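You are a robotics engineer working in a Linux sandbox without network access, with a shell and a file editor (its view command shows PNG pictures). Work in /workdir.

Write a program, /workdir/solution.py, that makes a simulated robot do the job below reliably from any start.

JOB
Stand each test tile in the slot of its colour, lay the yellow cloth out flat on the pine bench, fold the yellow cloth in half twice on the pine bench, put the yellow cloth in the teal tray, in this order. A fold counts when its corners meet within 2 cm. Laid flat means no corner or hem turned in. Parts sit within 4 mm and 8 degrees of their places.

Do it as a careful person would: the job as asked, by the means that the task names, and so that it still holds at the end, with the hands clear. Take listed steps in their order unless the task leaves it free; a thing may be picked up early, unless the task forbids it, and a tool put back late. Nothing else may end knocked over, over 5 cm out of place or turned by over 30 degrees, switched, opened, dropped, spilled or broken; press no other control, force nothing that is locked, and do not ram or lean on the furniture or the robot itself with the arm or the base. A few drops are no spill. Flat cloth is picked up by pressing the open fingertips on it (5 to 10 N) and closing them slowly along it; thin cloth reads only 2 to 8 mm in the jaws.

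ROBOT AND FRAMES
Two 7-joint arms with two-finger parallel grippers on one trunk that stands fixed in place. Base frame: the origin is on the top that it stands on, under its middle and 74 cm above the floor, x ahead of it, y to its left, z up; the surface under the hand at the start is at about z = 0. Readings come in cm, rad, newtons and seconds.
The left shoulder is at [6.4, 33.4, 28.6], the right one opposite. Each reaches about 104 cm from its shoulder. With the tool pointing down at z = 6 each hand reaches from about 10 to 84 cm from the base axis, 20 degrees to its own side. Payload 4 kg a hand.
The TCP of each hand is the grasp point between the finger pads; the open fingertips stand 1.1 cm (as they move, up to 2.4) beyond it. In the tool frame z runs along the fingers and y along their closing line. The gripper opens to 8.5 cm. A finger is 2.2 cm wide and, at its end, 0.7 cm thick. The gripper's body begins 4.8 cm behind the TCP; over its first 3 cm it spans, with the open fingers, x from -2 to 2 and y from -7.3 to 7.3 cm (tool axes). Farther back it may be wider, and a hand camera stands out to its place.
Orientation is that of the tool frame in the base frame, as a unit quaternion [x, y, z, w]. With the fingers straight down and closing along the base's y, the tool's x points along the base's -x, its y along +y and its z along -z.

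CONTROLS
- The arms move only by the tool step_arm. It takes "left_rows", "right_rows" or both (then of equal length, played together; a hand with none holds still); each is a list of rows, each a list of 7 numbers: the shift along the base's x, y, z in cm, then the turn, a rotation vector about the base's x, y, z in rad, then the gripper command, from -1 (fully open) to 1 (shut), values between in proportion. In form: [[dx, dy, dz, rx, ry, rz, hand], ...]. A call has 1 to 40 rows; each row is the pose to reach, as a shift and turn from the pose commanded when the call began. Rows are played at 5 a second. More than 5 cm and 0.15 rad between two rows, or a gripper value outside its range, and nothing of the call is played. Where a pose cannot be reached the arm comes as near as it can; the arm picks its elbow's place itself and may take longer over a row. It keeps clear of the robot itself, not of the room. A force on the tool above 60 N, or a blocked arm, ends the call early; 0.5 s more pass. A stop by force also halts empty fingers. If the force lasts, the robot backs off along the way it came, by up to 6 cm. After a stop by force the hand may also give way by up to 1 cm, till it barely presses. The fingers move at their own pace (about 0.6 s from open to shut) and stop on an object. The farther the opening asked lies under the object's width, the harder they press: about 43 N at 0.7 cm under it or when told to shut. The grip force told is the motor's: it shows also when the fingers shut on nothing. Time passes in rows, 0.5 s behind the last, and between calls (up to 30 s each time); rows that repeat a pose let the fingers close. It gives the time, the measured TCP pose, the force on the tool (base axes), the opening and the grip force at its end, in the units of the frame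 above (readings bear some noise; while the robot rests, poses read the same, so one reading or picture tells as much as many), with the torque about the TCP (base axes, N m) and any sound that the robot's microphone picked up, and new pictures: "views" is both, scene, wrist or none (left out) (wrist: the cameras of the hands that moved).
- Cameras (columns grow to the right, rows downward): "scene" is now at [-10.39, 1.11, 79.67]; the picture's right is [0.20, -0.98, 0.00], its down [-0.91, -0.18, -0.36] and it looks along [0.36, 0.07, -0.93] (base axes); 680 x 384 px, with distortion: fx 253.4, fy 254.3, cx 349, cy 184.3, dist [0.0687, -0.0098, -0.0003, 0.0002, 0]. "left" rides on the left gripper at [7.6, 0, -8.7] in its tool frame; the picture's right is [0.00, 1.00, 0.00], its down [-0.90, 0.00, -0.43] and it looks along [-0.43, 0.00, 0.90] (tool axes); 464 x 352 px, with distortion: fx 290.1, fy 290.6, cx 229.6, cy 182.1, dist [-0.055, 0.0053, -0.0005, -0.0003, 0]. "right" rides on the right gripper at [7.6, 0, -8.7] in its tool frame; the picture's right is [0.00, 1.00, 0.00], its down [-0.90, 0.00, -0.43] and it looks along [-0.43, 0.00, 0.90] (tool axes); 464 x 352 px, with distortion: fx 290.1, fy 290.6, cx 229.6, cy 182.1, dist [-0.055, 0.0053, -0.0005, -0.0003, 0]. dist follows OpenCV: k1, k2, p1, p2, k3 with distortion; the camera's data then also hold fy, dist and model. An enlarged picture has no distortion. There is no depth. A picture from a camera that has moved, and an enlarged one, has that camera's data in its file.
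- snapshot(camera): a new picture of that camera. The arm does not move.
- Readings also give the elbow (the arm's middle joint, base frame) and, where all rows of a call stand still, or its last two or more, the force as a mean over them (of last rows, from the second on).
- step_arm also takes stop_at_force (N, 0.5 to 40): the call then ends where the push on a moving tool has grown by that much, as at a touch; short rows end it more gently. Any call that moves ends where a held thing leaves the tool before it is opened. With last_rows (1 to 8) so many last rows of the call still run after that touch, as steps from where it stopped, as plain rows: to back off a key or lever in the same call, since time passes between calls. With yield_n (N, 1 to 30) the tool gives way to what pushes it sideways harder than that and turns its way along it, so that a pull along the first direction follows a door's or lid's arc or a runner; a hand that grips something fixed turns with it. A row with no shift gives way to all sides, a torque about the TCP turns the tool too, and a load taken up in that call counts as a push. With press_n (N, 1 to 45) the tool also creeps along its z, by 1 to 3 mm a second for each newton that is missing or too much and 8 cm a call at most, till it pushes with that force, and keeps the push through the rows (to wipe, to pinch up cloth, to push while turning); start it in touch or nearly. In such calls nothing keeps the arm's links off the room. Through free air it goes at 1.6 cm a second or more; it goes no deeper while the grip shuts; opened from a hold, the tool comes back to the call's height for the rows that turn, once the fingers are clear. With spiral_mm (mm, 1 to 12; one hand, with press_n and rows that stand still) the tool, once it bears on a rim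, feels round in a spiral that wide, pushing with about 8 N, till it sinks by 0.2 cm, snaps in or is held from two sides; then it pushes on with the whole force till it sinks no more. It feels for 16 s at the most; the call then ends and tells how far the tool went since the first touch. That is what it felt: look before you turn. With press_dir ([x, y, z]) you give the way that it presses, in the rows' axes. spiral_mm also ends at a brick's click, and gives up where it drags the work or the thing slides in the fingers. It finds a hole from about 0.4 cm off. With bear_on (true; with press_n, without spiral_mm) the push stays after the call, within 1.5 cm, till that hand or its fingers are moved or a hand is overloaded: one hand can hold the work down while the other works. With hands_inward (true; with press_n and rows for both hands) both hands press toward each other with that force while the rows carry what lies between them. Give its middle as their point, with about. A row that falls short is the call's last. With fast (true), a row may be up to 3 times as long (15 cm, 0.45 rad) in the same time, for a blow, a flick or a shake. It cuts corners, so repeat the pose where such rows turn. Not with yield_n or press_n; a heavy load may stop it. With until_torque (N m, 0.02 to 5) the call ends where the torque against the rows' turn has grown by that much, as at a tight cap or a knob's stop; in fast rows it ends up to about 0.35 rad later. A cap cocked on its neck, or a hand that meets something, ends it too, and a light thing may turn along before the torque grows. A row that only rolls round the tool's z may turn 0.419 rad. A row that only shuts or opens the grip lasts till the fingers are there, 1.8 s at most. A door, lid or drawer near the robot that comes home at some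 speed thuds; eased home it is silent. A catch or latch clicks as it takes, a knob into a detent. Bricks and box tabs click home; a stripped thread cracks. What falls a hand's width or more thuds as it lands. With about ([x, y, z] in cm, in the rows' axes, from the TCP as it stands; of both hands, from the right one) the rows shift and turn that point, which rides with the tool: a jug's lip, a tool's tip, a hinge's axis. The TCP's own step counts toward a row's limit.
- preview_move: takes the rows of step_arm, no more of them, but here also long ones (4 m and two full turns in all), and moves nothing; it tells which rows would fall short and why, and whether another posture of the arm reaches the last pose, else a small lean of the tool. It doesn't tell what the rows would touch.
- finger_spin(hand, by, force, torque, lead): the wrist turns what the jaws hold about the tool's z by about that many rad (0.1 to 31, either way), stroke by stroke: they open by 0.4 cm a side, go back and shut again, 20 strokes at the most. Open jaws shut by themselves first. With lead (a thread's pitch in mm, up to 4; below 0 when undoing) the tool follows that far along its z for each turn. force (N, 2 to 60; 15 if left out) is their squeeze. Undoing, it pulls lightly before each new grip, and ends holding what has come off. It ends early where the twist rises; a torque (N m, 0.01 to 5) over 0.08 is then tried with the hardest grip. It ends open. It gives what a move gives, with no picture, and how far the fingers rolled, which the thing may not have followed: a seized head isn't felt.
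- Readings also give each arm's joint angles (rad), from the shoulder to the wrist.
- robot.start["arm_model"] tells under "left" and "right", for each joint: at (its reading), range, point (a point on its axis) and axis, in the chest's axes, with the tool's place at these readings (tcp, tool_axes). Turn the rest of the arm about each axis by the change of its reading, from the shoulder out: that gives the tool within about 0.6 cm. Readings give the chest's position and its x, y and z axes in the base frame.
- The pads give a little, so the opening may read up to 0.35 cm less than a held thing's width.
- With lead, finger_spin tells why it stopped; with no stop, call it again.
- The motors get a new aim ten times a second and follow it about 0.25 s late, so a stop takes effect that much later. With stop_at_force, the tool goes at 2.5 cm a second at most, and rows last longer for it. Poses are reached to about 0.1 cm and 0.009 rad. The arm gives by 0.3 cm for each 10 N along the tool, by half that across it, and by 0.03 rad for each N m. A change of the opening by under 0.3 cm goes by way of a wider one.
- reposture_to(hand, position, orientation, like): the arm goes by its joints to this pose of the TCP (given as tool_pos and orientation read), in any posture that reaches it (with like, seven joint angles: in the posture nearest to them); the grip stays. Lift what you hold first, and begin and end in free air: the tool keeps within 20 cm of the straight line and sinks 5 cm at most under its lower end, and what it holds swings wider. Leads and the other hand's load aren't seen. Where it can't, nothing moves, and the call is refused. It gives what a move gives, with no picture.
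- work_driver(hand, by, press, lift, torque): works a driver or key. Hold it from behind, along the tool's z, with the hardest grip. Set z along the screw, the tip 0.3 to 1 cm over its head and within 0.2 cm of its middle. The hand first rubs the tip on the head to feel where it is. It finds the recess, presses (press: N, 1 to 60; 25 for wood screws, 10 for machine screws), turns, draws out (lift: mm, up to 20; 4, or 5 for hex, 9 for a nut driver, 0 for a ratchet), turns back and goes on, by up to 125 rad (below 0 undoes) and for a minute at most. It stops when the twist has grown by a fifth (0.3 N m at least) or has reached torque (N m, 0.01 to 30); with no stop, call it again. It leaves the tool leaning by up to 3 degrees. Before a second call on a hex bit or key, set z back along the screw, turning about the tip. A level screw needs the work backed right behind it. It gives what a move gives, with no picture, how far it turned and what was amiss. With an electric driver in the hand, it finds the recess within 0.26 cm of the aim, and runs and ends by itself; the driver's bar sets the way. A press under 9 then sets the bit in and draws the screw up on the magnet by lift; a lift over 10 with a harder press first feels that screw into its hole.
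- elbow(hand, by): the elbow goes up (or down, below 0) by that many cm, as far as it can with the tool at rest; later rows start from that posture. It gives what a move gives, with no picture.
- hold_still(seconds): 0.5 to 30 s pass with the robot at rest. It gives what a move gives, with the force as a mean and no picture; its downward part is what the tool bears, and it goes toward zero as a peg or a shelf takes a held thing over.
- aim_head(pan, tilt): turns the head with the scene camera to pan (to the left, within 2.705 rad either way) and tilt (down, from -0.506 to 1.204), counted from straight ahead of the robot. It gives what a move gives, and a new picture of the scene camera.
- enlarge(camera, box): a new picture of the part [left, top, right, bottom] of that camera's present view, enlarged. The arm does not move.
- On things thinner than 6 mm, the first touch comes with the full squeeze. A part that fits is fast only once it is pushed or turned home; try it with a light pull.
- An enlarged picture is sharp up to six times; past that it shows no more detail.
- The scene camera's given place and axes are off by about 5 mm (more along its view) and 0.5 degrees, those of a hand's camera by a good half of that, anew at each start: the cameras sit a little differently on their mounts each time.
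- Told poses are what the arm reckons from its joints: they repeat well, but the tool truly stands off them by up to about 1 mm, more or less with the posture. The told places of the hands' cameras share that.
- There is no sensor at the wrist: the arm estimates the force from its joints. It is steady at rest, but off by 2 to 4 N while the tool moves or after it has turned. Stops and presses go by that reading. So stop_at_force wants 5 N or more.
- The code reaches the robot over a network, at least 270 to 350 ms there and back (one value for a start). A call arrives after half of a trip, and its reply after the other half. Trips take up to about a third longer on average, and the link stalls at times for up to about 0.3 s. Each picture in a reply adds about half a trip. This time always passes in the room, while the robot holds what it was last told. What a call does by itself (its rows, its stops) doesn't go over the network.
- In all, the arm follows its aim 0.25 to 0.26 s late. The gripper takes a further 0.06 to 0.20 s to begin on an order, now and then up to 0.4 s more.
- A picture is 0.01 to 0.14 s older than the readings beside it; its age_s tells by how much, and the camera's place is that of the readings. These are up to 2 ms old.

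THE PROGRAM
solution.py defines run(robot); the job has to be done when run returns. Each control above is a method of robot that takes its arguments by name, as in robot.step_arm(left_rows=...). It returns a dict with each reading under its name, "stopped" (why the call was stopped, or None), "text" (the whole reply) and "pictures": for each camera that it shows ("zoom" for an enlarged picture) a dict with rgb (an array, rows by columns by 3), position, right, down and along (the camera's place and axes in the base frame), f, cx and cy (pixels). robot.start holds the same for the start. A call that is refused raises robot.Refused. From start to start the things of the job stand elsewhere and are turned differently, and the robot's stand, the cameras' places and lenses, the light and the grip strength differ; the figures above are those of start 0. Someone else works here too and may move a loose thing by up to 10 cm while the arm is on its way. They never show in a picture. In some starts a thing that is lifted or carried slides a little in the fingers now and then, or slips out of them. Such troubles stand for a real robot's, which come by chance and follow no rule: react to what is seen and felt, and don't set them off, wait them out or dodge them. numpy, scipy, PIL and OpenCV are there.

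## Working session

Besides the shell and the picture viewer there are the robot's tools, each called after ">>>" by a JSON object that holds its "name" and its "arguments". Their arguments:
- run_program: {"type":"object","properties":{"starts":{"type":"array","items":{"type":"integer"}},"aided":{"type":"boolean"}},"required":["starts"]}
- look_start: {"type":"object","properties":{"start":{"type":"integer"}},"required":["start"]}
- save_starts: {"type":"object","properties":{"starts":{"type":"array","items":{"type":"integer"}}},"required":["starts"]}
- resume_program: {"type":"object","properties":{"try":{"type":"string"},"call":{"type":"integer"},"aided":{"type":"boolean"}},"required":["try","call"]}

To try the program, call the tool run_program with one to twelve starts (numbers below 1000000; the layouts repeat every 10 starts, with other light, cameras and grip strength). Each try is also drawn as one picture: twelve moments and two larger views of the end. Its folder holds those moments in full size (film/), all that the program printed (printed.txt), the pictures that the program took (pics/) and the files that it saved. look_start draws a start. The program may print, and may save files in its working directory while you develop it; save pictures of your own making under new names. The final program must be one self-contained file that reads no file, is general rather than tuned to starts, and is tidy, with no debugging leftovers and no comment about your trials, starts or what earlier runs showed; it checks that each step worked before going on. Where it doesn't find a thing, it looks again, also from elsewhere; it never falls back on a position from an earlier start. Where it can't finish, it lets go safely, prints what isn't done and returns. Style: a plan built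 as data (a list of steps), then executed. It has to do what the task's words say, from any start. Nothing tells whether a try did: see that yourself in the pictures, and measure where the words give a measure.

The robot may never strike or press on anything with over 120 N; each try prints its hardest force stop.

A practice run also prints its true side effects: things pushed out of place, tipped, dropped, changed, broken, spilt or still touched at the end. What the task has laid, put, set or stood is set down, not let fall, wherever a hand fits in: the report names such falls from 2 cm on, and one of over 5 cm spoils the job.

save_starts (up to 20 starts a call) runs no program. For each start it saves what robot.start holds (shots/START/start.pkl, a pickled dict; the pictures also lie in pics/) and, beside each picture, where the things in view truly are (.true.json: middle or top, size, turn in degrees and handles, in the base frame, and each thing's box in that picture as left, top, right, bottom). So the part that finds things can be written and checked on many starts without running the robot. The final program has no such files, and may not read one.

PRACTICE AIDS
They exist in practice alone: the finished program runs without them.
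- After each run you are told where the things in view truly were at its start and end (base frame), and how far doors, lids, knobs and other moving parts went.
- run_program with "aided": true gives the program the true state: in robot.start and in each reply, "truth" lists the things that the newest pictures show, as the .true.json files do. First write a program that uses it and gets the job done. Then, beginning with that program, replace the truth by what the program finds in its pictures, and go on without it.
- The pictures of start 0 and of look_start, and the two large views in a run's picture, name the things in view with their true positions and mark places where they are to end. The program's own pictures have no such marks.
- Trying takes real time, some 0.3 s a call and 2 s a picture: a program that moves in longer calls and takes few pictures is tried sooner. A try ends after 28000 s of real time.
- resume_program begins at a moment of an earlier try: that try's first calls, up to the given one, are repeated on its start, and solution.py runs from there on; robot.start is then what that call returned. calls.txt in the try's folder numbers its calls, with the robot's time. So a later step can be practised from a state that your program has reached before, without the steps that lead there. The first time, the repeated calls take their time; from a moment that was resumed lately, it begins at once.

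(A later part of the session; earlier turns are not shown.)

```bash
cd /workdir; for k in 84 85 87 88 89 90 91 92 93 94 95; do echo "--- $k"; awk '/^RES flat/{f=1} f&&/^== cloth/{print} /^RES fold1/{print; exit}' runs/046_start$k/log.txt | cut -c1-220; done; cat dev/p3.py; python3 dev/p3.py 046
```

```text
--- 84
== cloth 13 t 351.6 [ 34.9 -28.6] [27.6 27.7] misfit [0.74 0.12] open 0.97 sides [26.5, 27.4, 26.8, 27.2] diag 38.1 38.3 z [0.4, 0.3, 0.1, 0.5]
== cloth 14 t 351.6 [ 34.9 -28.6] [27.6 27.9] misfit [0.64 0.12] open 0.97 sides [26.5, 27.4, 26.8, 27.2] diag 38.1 38.3 z [0.4, 0.3, 0.1, 0.5]
== cloth 15 t 384.6 [ 40.6 -25.8] [27.9 14.1] misfit [0.66 0.07] open 0.52 sides [26.9, 0.3, 26.9, 0.6] diag 27.2 26.7 z [0.1, 0.1, 0.1, 0.5]
RES fold1 384.6 top-bottom R,L [[0.2, -0.2], [-0.3, -0.3]] open 0.52 sides [26.9, 0.3, 26.9, 0.6] d
--- 85
== cloth 10 t 243.9 [ 35.3 -12.4] [27.6 27.8] misfit [0.72 0.06] open 0.97 sides [26.5, 27.3, 27.1, 27.3] diag 38.8 37.7 z [0.7, 0.9, 0.1, 0.5]
== cloth 11 t 259.9 [ 35.3 -12.6] [27.6 28. ] misfit [0.63 0.08] open 0.99 sides [26.5, 27.3, 27.3, 27.4] diag 38.9 37.8 z [0.7, 1.0, 0.1, 0.5]
== cloth 12 t 275.7 [ 35.4 -12.6] [27.6 28. ] misfit [0.66 0.08] open 1.00 sides [26.4, 27.3, 27.3, 27.5] diag 38.9 37.8 z [0.8, 1.0, 0.1, 0.5]
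== cloth 13 t 291.7 [ 35.4 -12.6] [27.6 28. ] misfit [0.62 0.09] open 1.00 sides [26.4, 27.3, 27.5, 27.5] diag 39.0 37.9 z [0.8, 1.0, 0.1, 0.5]
== cloth 14 t 327.1 [40.8 -9.6] [28.  14.1] misfit [0.41 0.06] open 0.53 sides [26.4, 1.1, 27.6, 0.7] diag 27.5 26.5 z [0.8, 1.1, 0.7, 0.1]
RES fold1 327.1 top-bottom R,L [[0.2, 1.1], [0.1, -0.1]] open 0.53 sides [26.4, 1.1, 27.6, 0.7] d
--- 87
== cloth 16 t 427.0 [ 40.7 -13.9] [27.7 27.8] misfit [0.49 0.09] open 0.99 sides [26.3, 27.2, 26.9, 27.2] diag 38.1 38.0 z [0.1, 1.3, 0.7, 0.9]
== cloth 17 t 443.3 [ 40.7 -13.9] [27.9 27.8] misfit [0.62 0.11] open 0.98 sides [26.4, 27.2, 26.9, 27.2] diag 38.1 38.0 z [0.1, 1.3, 0.6, 0.9]
== cloth 18 t 459.3 [ 40.8 -13.9] [27.8 27.7] misfit [0.5  0.08] open 0.98 sides [26.4, 27.3, 26.9, 27.2] diag 38.2 38.0 z [0.1, 1.3, 0.6, 0.9]
== cloth 19 t 459.3 [ 40.7 -13.9] [27.8 27.7] misfit [0.52 0.07] open 0.98 sides [26.4, 27.3, 26.9, 27.2] diag 38.2 38.0 z [0.1, 1.3, 0.6, 0.9]
== cloth 20 t 498.8 [ 40.5 -11.4] [27.9 14. ] misfit [0.58 0.06] open 0.52 sides [26.6, 1.8, 27.3, 0.6] diag 27.1 26.9 z [0.6, 1.8, 0.1, 0.1]
RES fold1 498.8 top-bottom R,L [[0.2, 0.3], [0.3, -0.5]] open 0.52 sides [26.6, 1.8, 27.3, 0.6] d
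--- 88
== cloth 15 t 382.4 [ 35.1 -29.4] [27.6 27.9] misfit [0.8  0.08] open 0.96 sides [26.8, 27.2, 26.9, 27.2] diag 37.6 38.9 z [0.1, 0.1, 0.1, 0.1]
== cloth 16 t 401.0 [ 35.1 -29.6] [27.7 27.9] misfit [0.82 0.09] open 0.99 sides [26.8, 27.4, 27.4, 27.2] diag 38.0 39.0 z [0.1, 0.1, 0.1, 0.1]
== cloth 17 t 420.0 [ 35.1 -29.6] [27.8 27.8] misfit [0.74 0.12] open 0.99 sides [26.6, 27.4, 27.5, 27.3] diag 38.0 38.9 z [0.1, 0.1, 0.1, 0.1]
== cloth 18 t 438.7 [ 35.2 -29.6] [27.7 27.9] misfit [0.73 0.09] open 1.00 sides [26.6, 27.4, 27.6, 27.3] diag 38.1 38.9 z [0.1, 0.1, 0.1, 0.1]
== cloth 19 t 472.9 [ 40.6 -26.4] [28.  14.1] misfit [0.41 0.06] open 0.52 sides [26.4, 0.4, 27.5, 0.8] diag 26.8 27.2 z [0.2, 0.3, 0.1, 0.1]
RES fold1 472.9 top-bottom R,L [[0.3, 0.8], [-0.1, -0.3]] open 0.52 sides [26.4, 0.4, 27.5, 0.8] d
--- 89
== cloth 9 t 202.6 [ 41.1 -13.7] [27.8 27.6] misfit [0.55 0.1 ] open 0.98 sides [27.2, 26.9, 27.1, 26.8] diag 38.4 38.0 z [0.1, 0.1, 0.9, 1.0]
== cloth 10 t 202.6 [ 41.1 -13.8] [27.7 27.6] misfit [0.64 0.11] open 0.98 sides [27.2, 26.9, 27.1, 26.8] diag 38.4 38.0 z [0.1, 0.1, 0.9, 1.0]
== cloth 11 t 243.8 [ 40.8 -11.4] [27.7 14.4] misfit [0.48 0.16] open 0.51 sides [0.4, 26.9, 1.1, 27.3] diag 27.3 26.9 z [0.2, 0.3, 1.2, 0.1]
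RES fold1 243.8 top-bottom R,L [[0.0, 0.4], [0.0, 0.0]] open 0.51 sides [0.4, 26.9, 1.1, 27.3] d
--- 90
== cloth 14 t 338.6 [ 40.8 -14. ] [27.7 28. ] misfit [0.57 0.09] open 0.98 sides [27.4, 27.3, 27.0, 27.0] diag 38.9 38.0 z [0.8, 0.1, 0.1, 0.2]
== cloth 15 t 354.8 [ 40.7 -14.1] [27.7 28. ] misfit [0.53 0.1 ] open 0.98 sides [27.6, 27.3, 26.9, 27.0] diag 38.8 38.1 z [0.8, 0.1, 0.1, 0.2]
== cloth 16 t 370.5 [ 40.7 -14.1] [27.8 28.2] misfit [0.43 0.13] open 0.99 sides [27.6, 27.3, 27.1, 27.1] diag 38.9 38.3 z [0.8, 0.1, 0.1, 0.2]
== cloth 17 t 386.1 [ 40.8 -14.1] [27.7 28.2] misfit [0.44 0.1 ] open 0.99 sides [27.7, 27.4, 27.0, 27.3] diag 39.0 38.4 z [0.7, 0.1, 0.1, 0.2]
== cloth 18 t 426.4 [ 40.4 -11.2] [28.1 14.2] misfit [0.51 0.1 ] open 0.52 sides [27.7, 0.3, 27.0, 1.2] diag 27.9 26.7 z [0.8, 0.2, 0.1, 0.1]
RES fold1 426.4 top-bottom R,L [[-0.2, 0.2], [0.3, 0.9]] open 0.52 sides [27.7, 0.3, 27.0, 1.2] d
--- 91
== cloth 24 t 585.8 [ 34.7 -29.4] [27.6 28.2] misfit [0.78 0.15] open 0.99 sides [26.8, 27.1, 26.7, 27.5] diag 39.3 37.1 z [0.1, 0.1, 0.3, 0.9]
== cloth 25 t 604.6 [ 34.8 -29.6] [27.7 28.3] misfit [0.8  0.12] open 0.99 sides [26.7, 27.2, 27.2, 27.5] diag 39.4 37.4 z [0.1, 0.1, 0.3, 0.8]
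--- 92
== cloth 16 t 397.4 [ 28.2 -10.6] [27.6 27.7] misfit [0.91 0.12] open 0.97 sides [27.4, 26.6, 26.9, 26.3] diag 38.0 37.8 z [0.1, 0.5, 0.1, 0.7]
== cloth 17 t 397.4 [ 28.2 -10.6] [27.6 27.7] misfit [0.91 0.12] open 0.97 sides [27.4, 26.6, 26.9, 26.3] diag 38.0 37.8 z [0.1, 0.5, 0.1, 0.7]
== cloth 18 t 438.6 [ 40.4 -10.5] [27.9 14. ] misfit [0.52 0.08] open 0.51 sides [0.5, 26.9, 0.9, 26.5] diag 27.0 26.4 z [0.4, 0.1, 0.1, 0.8]
RES fold1 438.6 top-bottom R,L [[0.3, -0.1], [0.4, -0.5]] open 0.51 sides [0.5, 26.9, 0.9, 26.5] d
--- 93
== cloth 8 t 203.5 [ 30.8 -13.6] [27.6 27.8] misfit [0.68 0.15] open 0.97 sides [27.3, 27.3, 27.1, 26.4] diag 38.7 37.8 z [0.4, 0.8, 0.1, 1.1]
== cloth 9 t 219.4 [ 30.8 -13.5] [27.8 27.9] misfit [0.55 0.14] open 0.97 sides [27.3, 27.3, 27.2, 26.4] diag 38.7 37.8 z [0.4, 0.7, 0.1, 1.1]
== cloth 10 t 219.4 [ 30.8 -13.6] [27.8 27.9] misfit [0.52 0.14] open 0.97 sides [27.3, 27.3, 27.2, 26.4] diag 38.7 37.8 z [0.4, 0.7, 0.1, 1.1]
== cloth 11 t 258.4 [ 40.7 -10.8] [27.9 14.3] misfit [0.56 0.08] open 0.52 sides [27.1, 0.8, 27.4, 0.2] diag 27.5 27.0 z [0.3, 0.6, 0.3, 0.1]
RES fold1 258.4 top-bottom R,L [[0.5, 0.4], [-0.1, 0.1]] open 0.52 sides [27.1, 0.8, 27.4, 0.2] d
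--- 94
== cloth 9 t 255.9 [ 41.  -28.1] [27.6 27.8] misfit [0.38 0.11] open 0.97 sides [27.3, 27.4, 27.2, 27.2] diag 38.5 38.6 z [0.1, 0.1, 0.2, 0.1]
== cloth 10 t 255.9 [ 41.  -28.1] [27.6 27.8] misfit [0.36 0.11] open 0.97 sides [27.3, 27.4, 27.2, 27.2] diag 38.5 38.6 z [0.1, 0.1, 0.2, 0.1]
== cloth 11 t 293.2 [ 40.5 -25.7] [28.  14.4] misfit [0.6  0.11] open 0.52 sides [0.2, 27.3, 0.8, 27.1] diag 27.4 27.0 z [0.1, 0.2, 0.8, 0.1]
RES fold1 293.2 top-bottom R,L [[-0.2, 0.1], [-0.1, 0.3]] open 0.52 sides [0.2, 27.3, 0.8, 27.1] d
--- 95
== cloth 20 t 468.5 [ 33.7 -12.8] [27.5 27.8] misfit [0.54 0.12] open 0.97 sides [27.0, 27.7, 26.1, 27.1] diag 39.0 37.1 z [0.1, 0.2, 0.1, 1.4]
== cloth 21 t 483.8 [ 33.8 -12.7] [27.6 27.6] misfit [0.58 0.12] open 0.99 sides [27.0, 27.7, 26.4, 27.1] diag 39.1 37.4 z [0.1, 0.3, 0.1, 1.4]
== cloth 22 t 499.1 [ 33.8 -12.6] [27.9 27.7] misfit [0.63 0.1 ] open 1.00 sides [26.9, 27.7, 26.5, 27.1] diag 39.1 37.4 z [0.1, 0.3, 0.1, 1.4]
== cloth 23 t 514.3 [ 33.9 -12.8] [27.6 27.9] misfit [0.59 0.11] open 1.00 sides [27.1, 27.7, 26.5, 27.1] diag 39.1 37.5 z [0.1, 0.3, 0.1, 1.4]
== cloth 24 t 552.4 [40.7 -9.6] [28.  13.9] misfit [0.43 0.07] open 0.51 sides [27.1, 0.8, 26.2, 1.8] diag 27.9 25.3 z [0.5, 0.1, 0.1, 0.7]
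RES fold1 552.4 top-bottom R,L [[0.1, 1.8], [0.1, 0.8]] open 0.51 sides [27.1, 0.8, 26.2, 1.8] d
# every two-stage pinch: gather (front,back) of bottom and top layer by stage
import re,sys,glob,numpy as np
sys.path.insert(0,'dev'); from f4 import parse
np.set_printoptions(suppress=True,linewidth=200)
for f in sorted(sum((glob.glob('runs/%s_*'%a) for a in sys.argv[1:]),[])):
    L=open(f+'/log.txt').read().split('\n'); idx=[i for i,l in enumerate(L) if 'pinch_layers/gather' in l][::2]; fr=None
    for i in idx:
        P=[]
        for l in L[i:i+14]:
            p=parse(l)
            if p: P.append((p,float(l.split()[1])))
            if p and p[3]=='raise_ridge': break
        c,H=P[0][0][:2]; side=H[0,:2]-H[1,:2]; side/=np.linalg.norm(side); ax=np.array([side[1],-side[0]]); u=(c[:,:2]-H[1,:2])@ax; v=(c[:,:2]-H[1,:2])@side
        if fr is None or i-last>60:
            F=np.flatnonzero(u>0); B=np.flatnonzero(u<0)
            line=[l for l in L[:i] if 'pinch/gather' in l][-1]; c1,H1=parse(line)[:2]; top=c1[:,0]<H1[:,0].mean()
            fr=[F[~top[F]][0],F[top[F]][0]]; bk=[B[~top[B]][0],B[top[B]][0]]
        last=i; out=[]
        for (p,t) in P[1:]:
            d=(p[0]-c)[:,:2]@ax; out.append('%s%s z%.2f F%s B%.1f/%.1f T%.1f/%.1f'%('!'*p[4],p[2][1][2],p[1][1,2],p[2][1][3],-d[fr[0]],d[bk[0]],-d[fr[1]],d[bk[1]]))
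        print(f[-2:],'g',P[0][0][2][1][2][:3],'mid %.1f/%.1f len %.1f/%.1f'%(*((u[fr]+u[bk])/2),*(u[fr]-u[bk])),' | '.join(out),'L',p[2][0][2],'dt %.0f'%(t-P[1][1]))
84 g 5.1 mid -0.5/-0.2 len 26.9/26.9 2.92 z0.13 F10 B0.8/1.1 T1.1/1.2 | 0.79 z0.37 F-2 B0.5/0.9 T1.1/1.3 | 0.20 z0.86 F-3 B0.5/1.1 T1.5/1.7 | 0.20 z3.05 F-3 B1.1/1.7 T2.2/2.3 L 0.23 dt 20
84 g 5.2 mid -0.1/-0.2 len 27.2/25.8 2.92 z0.13 F9 B1.2/1.0 T1.0/0.9 | 0.92 z0.42 F-2 B2.1/1.4 T2.0/1.3 | 0.29 z0.87 F-2 B2.4/1.7 T2.8/1.5 | 0.29 z3.06 F-3 B2.7/2.4 T3.3/2.3 L 0.20 dt 20
85 g 5.2 mid 0.0/-0.5 len 27.6/26.4 2.93 z0.14 F8 B1.1/1.1 T1.1/1.1 | !2.20 z0.33 F-3 B0.8/0.9 T1.0/1.2 | 1.01 z0.53 F-3 B0.8/0.9 T1.0/1.1 | 0.21 z0.87 F-2 B0.9/1.0 T1.3/1.6 | 0.21 z3.02 F-2 B1.1/1.5 T1.9/2.1 L 0.21 dt 12
85 g 5.2 mid 0.0/-0.3 len 25.8/24.5 2.93 z0.16 F8 B1.4/0.8 T1.3/0.8 | 0.80 z0.40 F-1 B2.9/2.8 T2.8/2.7 | 0.36 z0.84 F-2 B3.3/3.2 T3.1/3.0 | 0.36 z3.02 F-2 B3.8/4.1 T3.5/3.9 L 0.32 dt 24
87 g 5.2 mid -0.0/0.1 len 27.3/26.5 3.03 z0.14 F10 B0.7/0.8 T0.9/1.0 | !2.25 z0.42 F0 B0.7/0.7 T1.0/0.9 | 0.87 z0.57 F0 B0.7/0.7 T1.0/1.1 | 0.21 z0.87 F-1 B0.7/0.9 T1.6/1.5 | 0.21 z3.07 F0 B1.2/1.4 T2.3/2.1 L 0.27 dt 21
87 g 5.1 mid -0.0/-0.2 len 27.6/26.0 3.03 z0.15 F10 B1.2/1.1 T0.9/1.1 | 0.93 z0.41 F1 B1.9/1.5 T1.7/1.5 | 0.27 z0.84 F0 B1.8/1.8 T1.5/1.7 | 0.27 z3.15 F1 B2.6/2.5 T2.2/2.4 L 0.24 dt 11
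88 g 5.2 mid -0.1/-0.4 len 27.5/26.4 2.94 z0.10 F12 B0.9/1.2 T0.9/1.2 | !2.29 z0.48 F1 B0.8/1.1 T1.0/1.1 | 0.99 z0.60 F2 B0.9/1.2 T1.0/1.2 | 0.31 z0.81 F1 B1.4/1.8 T1.5/1.9 | 0.31 z3.05 F0 B2.1/2.4 T2.1/2.4 L 0.25 dt 11
89 g 5.2 mid 0.1/-0.1 len 27.3/26.9 3.00 z0.11 F15 B1.1/0.9 T1.1/0.9 | 0.92 z0.42 F1 B1.5/1.0 T1.5/1.0 | 0.27 z0.87 F1 B1.8/1.4 T1.7/1.5 | 0.27 z3.12 F2 B2.4/2.2 T2.4/2.3 L 0.27 dt 11
90 g 5.1 mid 0.8/0.2 len 27.0/27.6 3.03 z0.15 F6 B1.0/1.1 T1.0/1.2 | 0.84 z0.32 F-3 B1.2/1.2 T1.5/1.3 | 0.21 z0.86 F-4 B1.2/1.2 T1.8/1.7 | 0.21 z3.10 F-4 B1.6/1.6 T2.4/2.2 L 0.24 dt 24
90 g 5.2 mid 0.4/-0.1 len 27.2/26.9 3.03 z0.16 F8 B1.0/1.2 T0.9/1.2 | 0.84 z0.41 F-1 B0.8/0.8 T0.7/1.2 | 0.21 z0.78 F-2 B0.9/0.8 T1.1/1.7 | 0.21 z3.01 F-3 B1.2/1.2 T1.6/2.2 L 0.21 dt 10
90 g 5.2 mid 0.2/-0.1 len 27.4/26.4 3.03 z0.14 F10 B1.0/1.3 T0.9/1.0 | !2.31 z0.38 F-2 B0.9/0.9 T0.6/0.7 | 0.99 z0.60 F-2 B0.9/0.9 T0.6/0.8 | 0.24 z0.83 F-1 B1.6/1.7 T1.1/1.4 | 0.24 z3.02 F-4 B2.2/2.1 T1.8/1.8 L 0.21 dt 12
92 g 5.2 mid -0.0/0.3 len 26.9/26.5 2.99 z0.12 F6 B1.1/1.1 T1.2/1.2 | 0.60 z0.40 F-0 B1.5/1.3 T1.6/1.6 | 0.28 z0.77 F-2 B1.7/1.6 T1.9/2.1 | 0.28 z3.01 F-5 B2.5/2.2 T2.6/2.7 L 0.23 dt 11
93 g 5.2 mid 0.0/-0.3 len 27.4/27.1 2.88 z0.13 F10 B1.2/1.2 T1.1/1.2 | 0.96 z0.29 F-0 B1.8/1.6 T1.7/1.6 | !0.96 z0.84 F-1 B1.7/1.6 T1.7/1.6 | 0.32 z0.85 F-1 B1.7/1.7 T1.7/1.8 | 0.32 z3.09 F-1 B2.3/2.3 T2.2/2.3 L 0.32 dt 26
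94 g 5.2 mid 0.4/0.2 len 27.1/27.3 2.95 z0.12 F10 B0.9/1.1 T0.9/1.2 | 0.65 z0.43 F-0 B1.1/0.9 T1.6/1.1 | 0.20 z0.90 F0 B1.1/0.9 T1.7/1.5 | 0.20 z3.06 F0 B1.5/1.4 T2.3/2.1 L 0.20 dt 11
95 g 5.2 mid 0.4/-0.9 len 27.1/26.1 2.96 z0.13 F10 B0.9/1.0 T0.9/1.1 | 0.91 z0.42 F0 B0.8/0.5 T0.9/1.2 | 0.19 z0.83 F2 B0.8/0.6 T1.1/1.7 | 0.19 z3.07 F0 B1.1/1.0 T1.5/2.4 L 0.29 dt 24
95 g 5.2 mid 0.0/-1.0 len 27.5/25.5 !2.91 z0.19 F6 B0.9/1.3 T0.9/1.3 | 0.99 z0.77 F1 B0.8/0.8 T0.7/0.8 | 0.19 z0.79 F2 B0.7/0.9 T0.6/1.7 | 0.19 z3.02 F0 B0.9/1.2 T0.9/2.2 L 0.24 dt 15
```

```bash
cd /workdir; python3 dev/p3.py 044 045 | cut -c1-260
```

```text
60 g 5.1 mid -0.0/0.1 len 27.4/27.3 3.01 z0.14 F12 B1.3/1.3 T1.3/1.5 | !2.20 z0.34 F-1 B1.3/1.3 T1.2/1.3 | 0.40 z0.55 F0 B2.0/1.9 T1.9/2.1 | 0.40 z2.71 F0 B2.7/2.5 T2.6/2.5 L 0.00 dt 6
60 g 5.2 mid -0.2/-0.1 len 26.9/27.0 3.01 z0.14 F10 B1.0/1.0 T1.0/1.0 | 0.40 z0.47 F0 B1.3/1.5 T1.4/1.5 | 0.40 z2.67 F0 B1.9/2.1 T2.0/2.1 L 0.25 dt 6
62 g 5.2 mid 0.4/-0.2 len 26.7/27.1 3.00 z0.13 F12 B1.1/0.9 T1.1/1.1 | !2.20 z0.34 F1 B1.0/0.7 T1.2/0.8 | 0.27 z0.56 F1 B1.7/1.2 T1.8/1.5 | 0.27 z2.76 F1 B2.4/1.7 T2.6/2.1 L 0.23 dt 11
63 g 5.5 mid -0.1/-0.1 len 27.0/26.8 3.00 z0.14 F9 B1.1/1.2 T1.2/1.2 | !2.23 z0.45 F-1 B1.2/1.2 T1.3/1.2 | 0.41 z0.52 F-0 B1.6/1.3 T1.7/1.3 | 0.41 z2.70 F-1 B2.2/2.0 T2.3/2.0 L 0.24 dt 10
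64 g 5.6 mid 0.5/-0.5 len 27.3/26.6 2.96 z0.15 F8 B1.9/1.9 T1.8/1.8 | 0.33 z0.53 F1 B1.9/1.7 T1.9/1.7 | 0.33 z2.73 F-3 B2.4/2.2 T2.3/2.2 L 0.23 dt 14
65 g 5.6 mid -0.3/0.2 len 27.7/27.3 3.04 z0.15 F11 B1.2/1.4 T1.1/1.4 | !2.05 z0.31 F1 B1.5/0.7 T1.8/0.6 | 0.19 z0.57 F3 B1.2/0.7 T1.6/1.6 | 0.19 z2.79 F-1 B1.5/1.0 T2.1/2.1 L 0.19 dt 20
65 g 5.6 mid -0.2/0.5 len 27.6/26.6 2.94 z0.13 F12 B1.4/1.4 T1.2/1.3 | 0.37 z0.78 F8 B1.9/2.4 T2.0/2.9 | 0.28 z2.61 F0 B2.3/3.5 T2.4/4.3 L 0.25 dt 23
66 g 5.2 mid -0.1/0.1 len 27.5/27.0 2.97 z0.15 F10 B1.1/1.3 T1.0/1.3 | 0.44 z0.60 F5 B1.6/2.3 T1.7/2.9 | 0.32 z2.60 F-1 B2.3/3.7 T2.5/4.4 L 0.23 dt 14
67 g 5.6 mid 0.4/-0.1 len 27.4/27.1 3.04 z0.10 F12 B1.3/1.2 T1.4/1.3 | !2.23 z0.48 F3 B1.1/0.8 T1.2/0.8 | 0.21 z0.57 F2 B1.3/0.8 T1.7/1.7 | 0.21 z2.78 F2 B1.5/1.1 T2.3/2.3 L 0.21 dt 15
67 g 5.6 mid 0.2/-0.0 len 27.3/25.9 3.08 z0.08 F13 B1.2/1.1 T1.1/1.1 | !2.28 z0.51 F3 B0.9/0.9 T0.8/0.9 | 0.21 z0.51 F2 B0.9/0.9 T0.9/1.2 | 0.21 z2.76 F2 B1.3/1.3 T1.5/1.8 L 0.21 dt 10
67 g 5.6 mid 0.2/-0.2 len 27.4/26.5 3.04 z0.08 F11 B1.4/1.2 T1.4/1.2 | !2.23 z0.43 F4 B1.2/1.1 T1.3/1.0 | 0.28 z0.54 F2 B1.6/1.7 T1.6/1.5 | 0.28 z2.71 F1 B2.3/2.3 T2.3/2.2 L 0.21 dt 10
69 g 5.2 mid 0.1/-0.7 len 27.8/26.4 2.95 z0.12 F11 B1.6/1.6 T1.4/1.5 | !2.28 z0.37 F-0 B1.9/1.5 T1.6/1.5 | 0.32 z0.51 F-0 B1.9/1.7 T1.6/1.6 | 0.32 z2.75 F-1 B2.5/2.3 T2.2/2.3 L 0.28 dt 15
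70 g 5.2 mid 0.2/0.4 len 27.6/26.7 2.96 z0.13 F13 B1.2/1.2 T1.2/1.2 | !2.32 z0.34 F1 B1.2/1.1 T1.2/1.1 | 0.34 z0.60 F2 B1.7/1.6 T1.6/1.6 | 0.34 z2.82 F1 B2.3/2.2 T2.3/2.2 L 0.27 dt 15
72 g 5.1 mid -0.0/-0.3 len 27.2/26.2 2.52 z0.17 F10 B1.1/1.3 T1.1/1.5 | 2.47 z0.26 F-1 B1.2/0.8 T1.3/1.0 | 0.29 z0.62 F-1 B3.1/2.6 T2.3/2.7 | 0.29 z2.78 F-2 B2.8/3.1 T1.9/3.4 L 0.00 dt 6
72 g 5.1 mid -0.3/-0.1 len 25.5/25.2 2.52 z0.18 F11 B0.9/1.0 T1.0/1.1 | 2.44 z0.35 F-1 B0.9/1.0 T1.1/1.1 | !1.33 z0.54 F-1 B0.9/0.9 T1.0/1.0 | 0.31 z0.53 F1 B1.0/1.1 T1.2/1.4 | 0.31 z2.82 F-1 B1.5/1.7 T1.8/2.0 L 0.21 dt 12
72 g 5.2 mid 0.4/-0.5 len 27.0/27.0 2.47 z0.16 F10 B0.9/0.8 T1.3/1.4 | 2.44 z0.46 F1 B0.6/0.4 T0.9/0.9 | 0.21 z0.55 F1 B0.6/0.4 T1.3/2.0 | 0.21 z2.70 F1 B1.0/1.0 T1.7/2.7 L 0.21 dt 10
72 g 5.1 mid -0.2/-0.5 len 27.3/26.4 2.52 z0.18 F9 B1.3/1.3 T1.3/1.3 | 2.47 z0.35 F0 B1.0/0.7 T1.0/0.7 | 0.21 z0.58 F0 B1.0/0.8 T1.0/1.5 | 0.21 z2.87 F-2 B1.3/1.3 T1.5/2.1 L 0.21 dt 5
72 g 5.2 mid -0.2/-0.1 len 27.2/26.4 2.52 z0.18 F9 B1.3/1.5 T1.3/1.3 | !2.47 z0.37 F0 B1.0/0.9 T1.0/0.8 | 2.47 z0.58 F1 B1.0/0.9 T1.0/0.8 | 0.21 z0.55 F1 B1.1/1.0 T1.4/1.0 | 0.21 z2.76 F1 B1.3/1.4 T1.8/1.6 L 0.16 dt 7
72 g 5.2 mid -0.1/-0.1 len 27.0/25.8 2.47 z0.19 F10 B1.1/1.4 T1.1/1.4 | 2.39 z0.47 F1 B1.0/1.3 T1.1/1.3 | 0.29 z0.51 F2 B2.1/2.3 T3.0/3.2 | 0.29 z2.74 F1 B2.4/2.8 T3.5/3.8 L 0.21 dt 6
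73 g 5.2 mid 0.2/-0.4 len 27.1/27.3 2.52 z0.18 F11 B0.8/1.0 T1.2/1.4 | !2.41 z0.26 F0 B0.9/0.3 T1.2/0.8 | 2.41 z0.62 F-1 B0.8/0.3 T1.1/0.8 | !0.65 z0.48 F-1 B0.8/0.4 T1.3/1.5 | 0.22 z0.57 F-1 B0.8/0.4 T1.4/1.7 | 0.22 z2.80 F-2 B1.3/0.9 T2.1/2.3 L 0.25 dt 24
73 g 5.1 mid -0.3/-0.4 len 27.6/26.9 !4.39 z0.01 F2 B0.3/0.4 T0.3/0.4 | 2.48 z0.76 F-2 B0.3/0.4 T0.2/0.4 | 0.07 z0.53 F-1 B0.1/0.6 T-0.1/0.5 | 0.07 z2.74 F-3 B0.5/1.0 T0.3/0.9 L 0.25 dt 15
73 g 5.1 mid -0.2/-0.3 len 27.6/27.4 2.56 z0.19 F10 B1.4/1.4 T1.4/1.5 | !2.48 z0.31 F-1 B1.4/1.4 T1.4/1.5 | 2.45 z0.50 F-1 B1.3/1.3 T1.3/1.3 | 0.68 z0.61 F1 B2.0/1.8 T2.6/1.8 | 0.25 z2.80 F-1 B2.9/2.5 T4.2/2.5 L 0.25 dt 16
73 g 5.2 mid -0.1/-0.8 len 26.8/25.1 2.48 z0.17 F9 B1.7/1.9 T1.6/1.9 | !2.56 z0.29 F-1 B1.7/1.8 T1.4/1.8 | 2.52 z0.62 F-2 B1.7/1.8 T1.4/1.8 | 1.37 z0.50 F-1 B1.7/1.8 T1.6/1.7 | 1.37 z2.73 F-2 B2.0/1.9 T2.0/1.8 L 0.29 dt 12
73 g 5.1 mid -0.3/-0.8 len 27.2/26.1 2.52 z0.17 F9 B1.3/1.2 T1.3/1.2 | 2.45 z0.33 F-0 B1.3/1.2 T1.3/1.2 | !1.76 z0.60 F-0 B1.5/1.2 T1.6/1.2 | 1.37 z0.55 F-0 B1.7/1.3 T1.8/1.3 | 1.37 z2.78 F-2 B2.2/1.9 T2.4/1.9 L 0.29 dt 6
73 g 5.1 mid -0.3/-0.8 len 27.3/26.3 2.56 z0.20 F8 B1.2/1.2 T1.3/1.2 | 2.48 z0.27 F-3 B1.2/1.3 T1.4/1.3 | 1.37 z0.54 F-3 B1.5/1.4 T2.0/1.3 | 1.37 z2.70 F-2 B2.1/2.0 T2.7/2.1 L 0.25 dt 10
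73 g 5.1 mid -0.3/-0.8 len 27.5/26.3 2.48 z0.21 F10 B1.3/1.5 T1.3/1.5 | !2.41 z0.30 F-2 B1.3/1.4 T1.3/1.4 | 2.48 z0.50 F-2 B1.3/1.4 T1.4/1.4 | 1.33 z0.60 F-2 B1.8/1.6 T1.9/1.6 | 1.33 z2.85 F-2 B2.2/2.2 T2.6/2.1 L 0.29 dt 12
74 g 5.2 mid -0.0/-0.3 len 27.4/26.0 2.48 z0.16 F8 B1.4/1.4 T1.4/1.4 | 2.44 z0.49 F-2 B1.4/1.4 T1.5/1.4 | !1.35 z0.57 F0 B1.4/1.4 T1.5/1.4 | 0.36 z0.59 F1 B1.5/1.8 T1.6/1.9 | 0.36 z2.76 F-2 B2.3/2.4 T2.3/2.5 L 0.23 dt 11
75 g 5.1 mid 0.1/-0.2 len 27.1/27.1 2.48 z0.17 F10 B1.1/1.4 T1.3/1.5 | 2.44 z0.51 F0 B0.5/1.3 T0.6/1.4 | 0.21 z0.51 F1 B0.9/0.9 T1.5/1.6 | 0.21 z2.75 F-0 B1.1/1.5 T1.9/2.3 L 0.23 dt 20
75 g 5.2 mid -0.0/-0.0 len 27.3/26.8 2.44 z0.14 F10 B1.8/1.4 T1.8/1.4 | !2.39 z0.37 F1 B1.7/1.3 T1.6/1.4 | 2.39 z0.46 F1 B1.7/1.3 T1.6/1.4 | 0.27 z0.60 F1 B2.5/1.4 T2.5/1.4 | 0.27 z2.79 F1 B3.1/2.2 T3.0/2.0 L 0.08 dt 7
75 g 5.2 mid -0.0/-0.2 len 26.6/27.0 2.56 z0.15 F10 B1.2/1.2 T1.3/1.3 | 2.52 z0.47 F1 B1.2/1.2 T1.2/1.2 | 0.32 z0.57 F-0 B1.5/1.2 T1.6/1.4 | 0.32 z2.76 F0 B2.4/1.7 T2.4/2.2 L 0.17 dt 12
75 g 5.1 mid 0.0/-0.0 len 26.9/27.3 2.48 z0.17 F10 B1.4/1.5 T1.5/1.6 | !2.44 z0.41 F0 B1.1/1.4 T1.2/1.5 | 2.44 z0.53 F1 B1.1/1.4 T1.2/1.5 | 0.27 z0.58 F2 B1.4/1.7 T1.6/1.8 | 0.27 z2.74 F0 B2.2/2.4 T2.4/2.5 L 0.21 dt 12
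78 g 5.2 mid 0.2/0.1 len 27.7/27.1 2.44 z0.18 F12 B1.2/1.7 T1.2/1.7 | !2.71 z0.41 F-1 B1.2/0.6 T1.2/0.7 | 2.48 z0.47 F-1 B1.1/0.6 T1.2/0.6 | 0.20 z0.57 F-1 B1.0/1.1 T1.8/2.1 | 0.20 z2.84 F-2 B1.0/1.1 T2.4/2.5 L 0.00 dt 8
78 g 5.2 mid 0.0/0.5 len 27.7/25.6 2.33 z0.19 F10 B1.7/1.5 T1.4/1.1 | !2.28 z0.44 F-1 B1.6/1.5 T1.4/1.0 | 2.28 z0.55 F-1 B1.6/1.3 T1.5/0.9 | 0.32 z0.68 F2 B2.2/2.4 T3.3/2.3 | 0.29 z2.71 F-2 B2.9/3.3 T4.0/3.3 L 0.20 dt 16
78 g 5.2 mid 0.1/0.0 len 26.7/26.6 2.35 z0.17 F9 B1.4/1.3 T1.4/1.4 | !2.83 z0.39 F-1 B1.4/1.2 T1.5/1.2 | 2.52 z0.53 F-1 B1.4/0.8 T1.4/0.8 | 0.55 z0.63 F0 B2.1/1.5 T2.1/1.5 | 0.55 z2.79 F-0 B2.7/2.0 T2.7/2.2 L 0.00 dt 16
78 g 5.2 mid -0.1/-0.2 len 26.5/26.5 2.28 z0.20 F8 B1.8/1.2 T1.7/1.2 | 2.23 z0.45 F-1 B1.8/0.9 T1.7/1.0 | 0.32 z0.57 F-1 B1.5/1.4 T1.6/1.6 | 0.32 z2.81 F-1 B2.2/2.2 T2.2/2.3 L 0.20 dt 10
79 g 5.1 mid -0.2/0.1 len 27.1/27.3 2.49 z0.21 F8 B1.5/1.4 T1.5/1.5 | 2.44 z0.31 F-3 B1.5/1.3 T1.5/1.5 | 0.24 z0.62 F-3 B1.7/1.3 T1.9/1.7 | 0.24 z2.80 F-1 B2.4/1.6 T2.4/2.0 L 0.20 dt 15
79 g 5.2 mid -0.3/0.3 len 26.5/26.4 2.53 z0.24 F10 B1.2/1.2 T1.1/1.3 | 2.49 z0.32 F-2 B1.2/1.3 T1.2/1.3 | 1.17 z0.63 F-2 B1.3/1.4 T1.3/2.4 | 1.17 z2.76 F-3 B1.8/1.9 T1.8/3.1 L 0.24 dt 5
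79 g 5.2 mid -0.6/0.3 len 27.3/26.5 2.53 z0.23 F10 B1.4/1.3 T1.4/1.3 | 2.49 z0.29 F-0 B1.4/1.3 T1.4/1.2 | 0.29 z0.59 F-2 B1.7/2.0 T1.8/2.8 | 0.29 z2.80 F-3 B2.5/2.6 T2.6/3.4 L 0.20 dt 10
80 g 5.1 mid 0.4/-0.4 len 27.3/26.7 2.48 z0.17 F13 B0.9/0.9 T1.3/1.2 | !2.66 z0.56 F4 B0.7/0.6 T1.0/0.9 | 2.52 z0.54 F4 B0.7/0.6 T1.0/0.9 | 0.22 z0.53 F4 B0.6/0.7 T1.4/1.6 | 0.22 z2.76 F4 B1.0/1.0 T2.0/2.1 L 0.22 dt 12
80 g 5.2 mid -0.0/-0.7 len 27.6/26.0 !4.36 z0.03 F4 B0.5/0.7 T0.4/0.6 | 2.56 z0.91 F3 B0.7/0.8 T0.6/0.6 | 0.22 z0.63 F4 B0.6/1.4 T0.7/1.5 | 0.22 z2.81 F2 B1.2/1.7 T1.2/2.0 L 0.22 dt 6
80 g 5.2 mid 0.2/-0.3 len 27.4/25.8 2.41 z0.21 F12 B1.5/1.1 T1.5/1.1 | !2.45 z0.49 F4 B1.5/1.1 T1.4/0.9 | 2.48 z0.55 F4 B1.5/1.1 T1.4/0.9 | 0.36 z0.81 F8 B2.0/1.5 T1.9/1.3 | 0.29 z2.82 F4 B3.6/2.2 T3.3/2.1 L 0.25 dt 12
81 g 5.2 mid 0.7/0.1 len 27.2/27.2 2.40 z0.16 F6 B0.8/0.8 T1.3/1.3 | !2.84 z0.44 F-2 B0.7/0.4 T1.2/1.0 | 2.76 z0.53 F-2 B0.6/0.4 T1.2/1.0 | 0.20 z0.52 F-1 B1.1/0.3 T2.1/1.3 | 0.20 z2.76 F-2 B1.5/0.9 T2.7/2.0 L 0.28 dt 12
81 g 5.2 mid 0.2/-0.2 len 27.5/26.4 2.44 z0.17 F10 B0.7/0.9 T1.4/1.0 | 2.36 z0.41 F-2 B0.6/0.8 T1.1/0.9 | !1.12 z0.50 F-2 B0.6/0.7 T1.1/0.8 | 0.20 z0.53 F-2 B0.6/0.8 T1.3/1.3 | 0.20 z2.83 F-2 B1.1/1.4 T1.9/1.9 L 0.24 dt 11
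81 g 5.2 mid 0.1/-0.0 len 27.7/26.4 2.48 z0.14 F8 B1.1/1.5 T1.2/1.2 | 2.40 z0.44 F-3 B1.1/1.3 T1.1/1.0 | 0.20 z0.50 F-2 B1.0/1.0 T1.5/1.0 | 0.20 z2.75 F-2 B1.3/1.5 T2.1/1.6 L 0.20 dt 15
81 g 5.2 mid 0.2/-0.2 len 27.2/26.1 2.40 z0.18 F9 B1.2/1.4 T1.2/1.3 | !2.84 z0.39 F-2 B1.3/1.3 T1.2/1.1 | 2.52 z0.61 F-3 B1.3/1.3 T1.2/1.1 | 0.32 z0.45 F-2 B1.5/1.5 T1.4/1.4 | 0.32 z2.67 F-2 B2.3/2.0 T2.2/1.9 L 0.24 dt 7
83 g 5.2 mid -0.3/-0.1 len 27.1/27.2 2.52 z0.17 F9 B1.0/1.3 T1.2/1.5 | !2.48 z0.35 F-0 B0.9/1.3 T1.1/1.3 | 2.48 z0.58 F-2 B0.7/1.1 T0.9/1.3 | 0.24 z0.57 F1 B1.4/1.8 T1.7/2.0 | 0.24 z2.77 F-2 B2.0/2.1 T2.4/2.2 L 0.20 dt 11
83 g 5.2 mid 0.2/-0.2 len 25.2/26.9 !3.20 z0.13 F1 B1.2/2.0 T1.4/2.5 | 2.40 z0.75 F-2 B1.2/2.0 T1.4/2.8 | 1.12 z0.50 F-1 B1.2/2.2 T1.4/3.7 | 1.12 z2.76 F-2 B1.6/2.3 T2.0/4.4 L 0.20 dt 6
```

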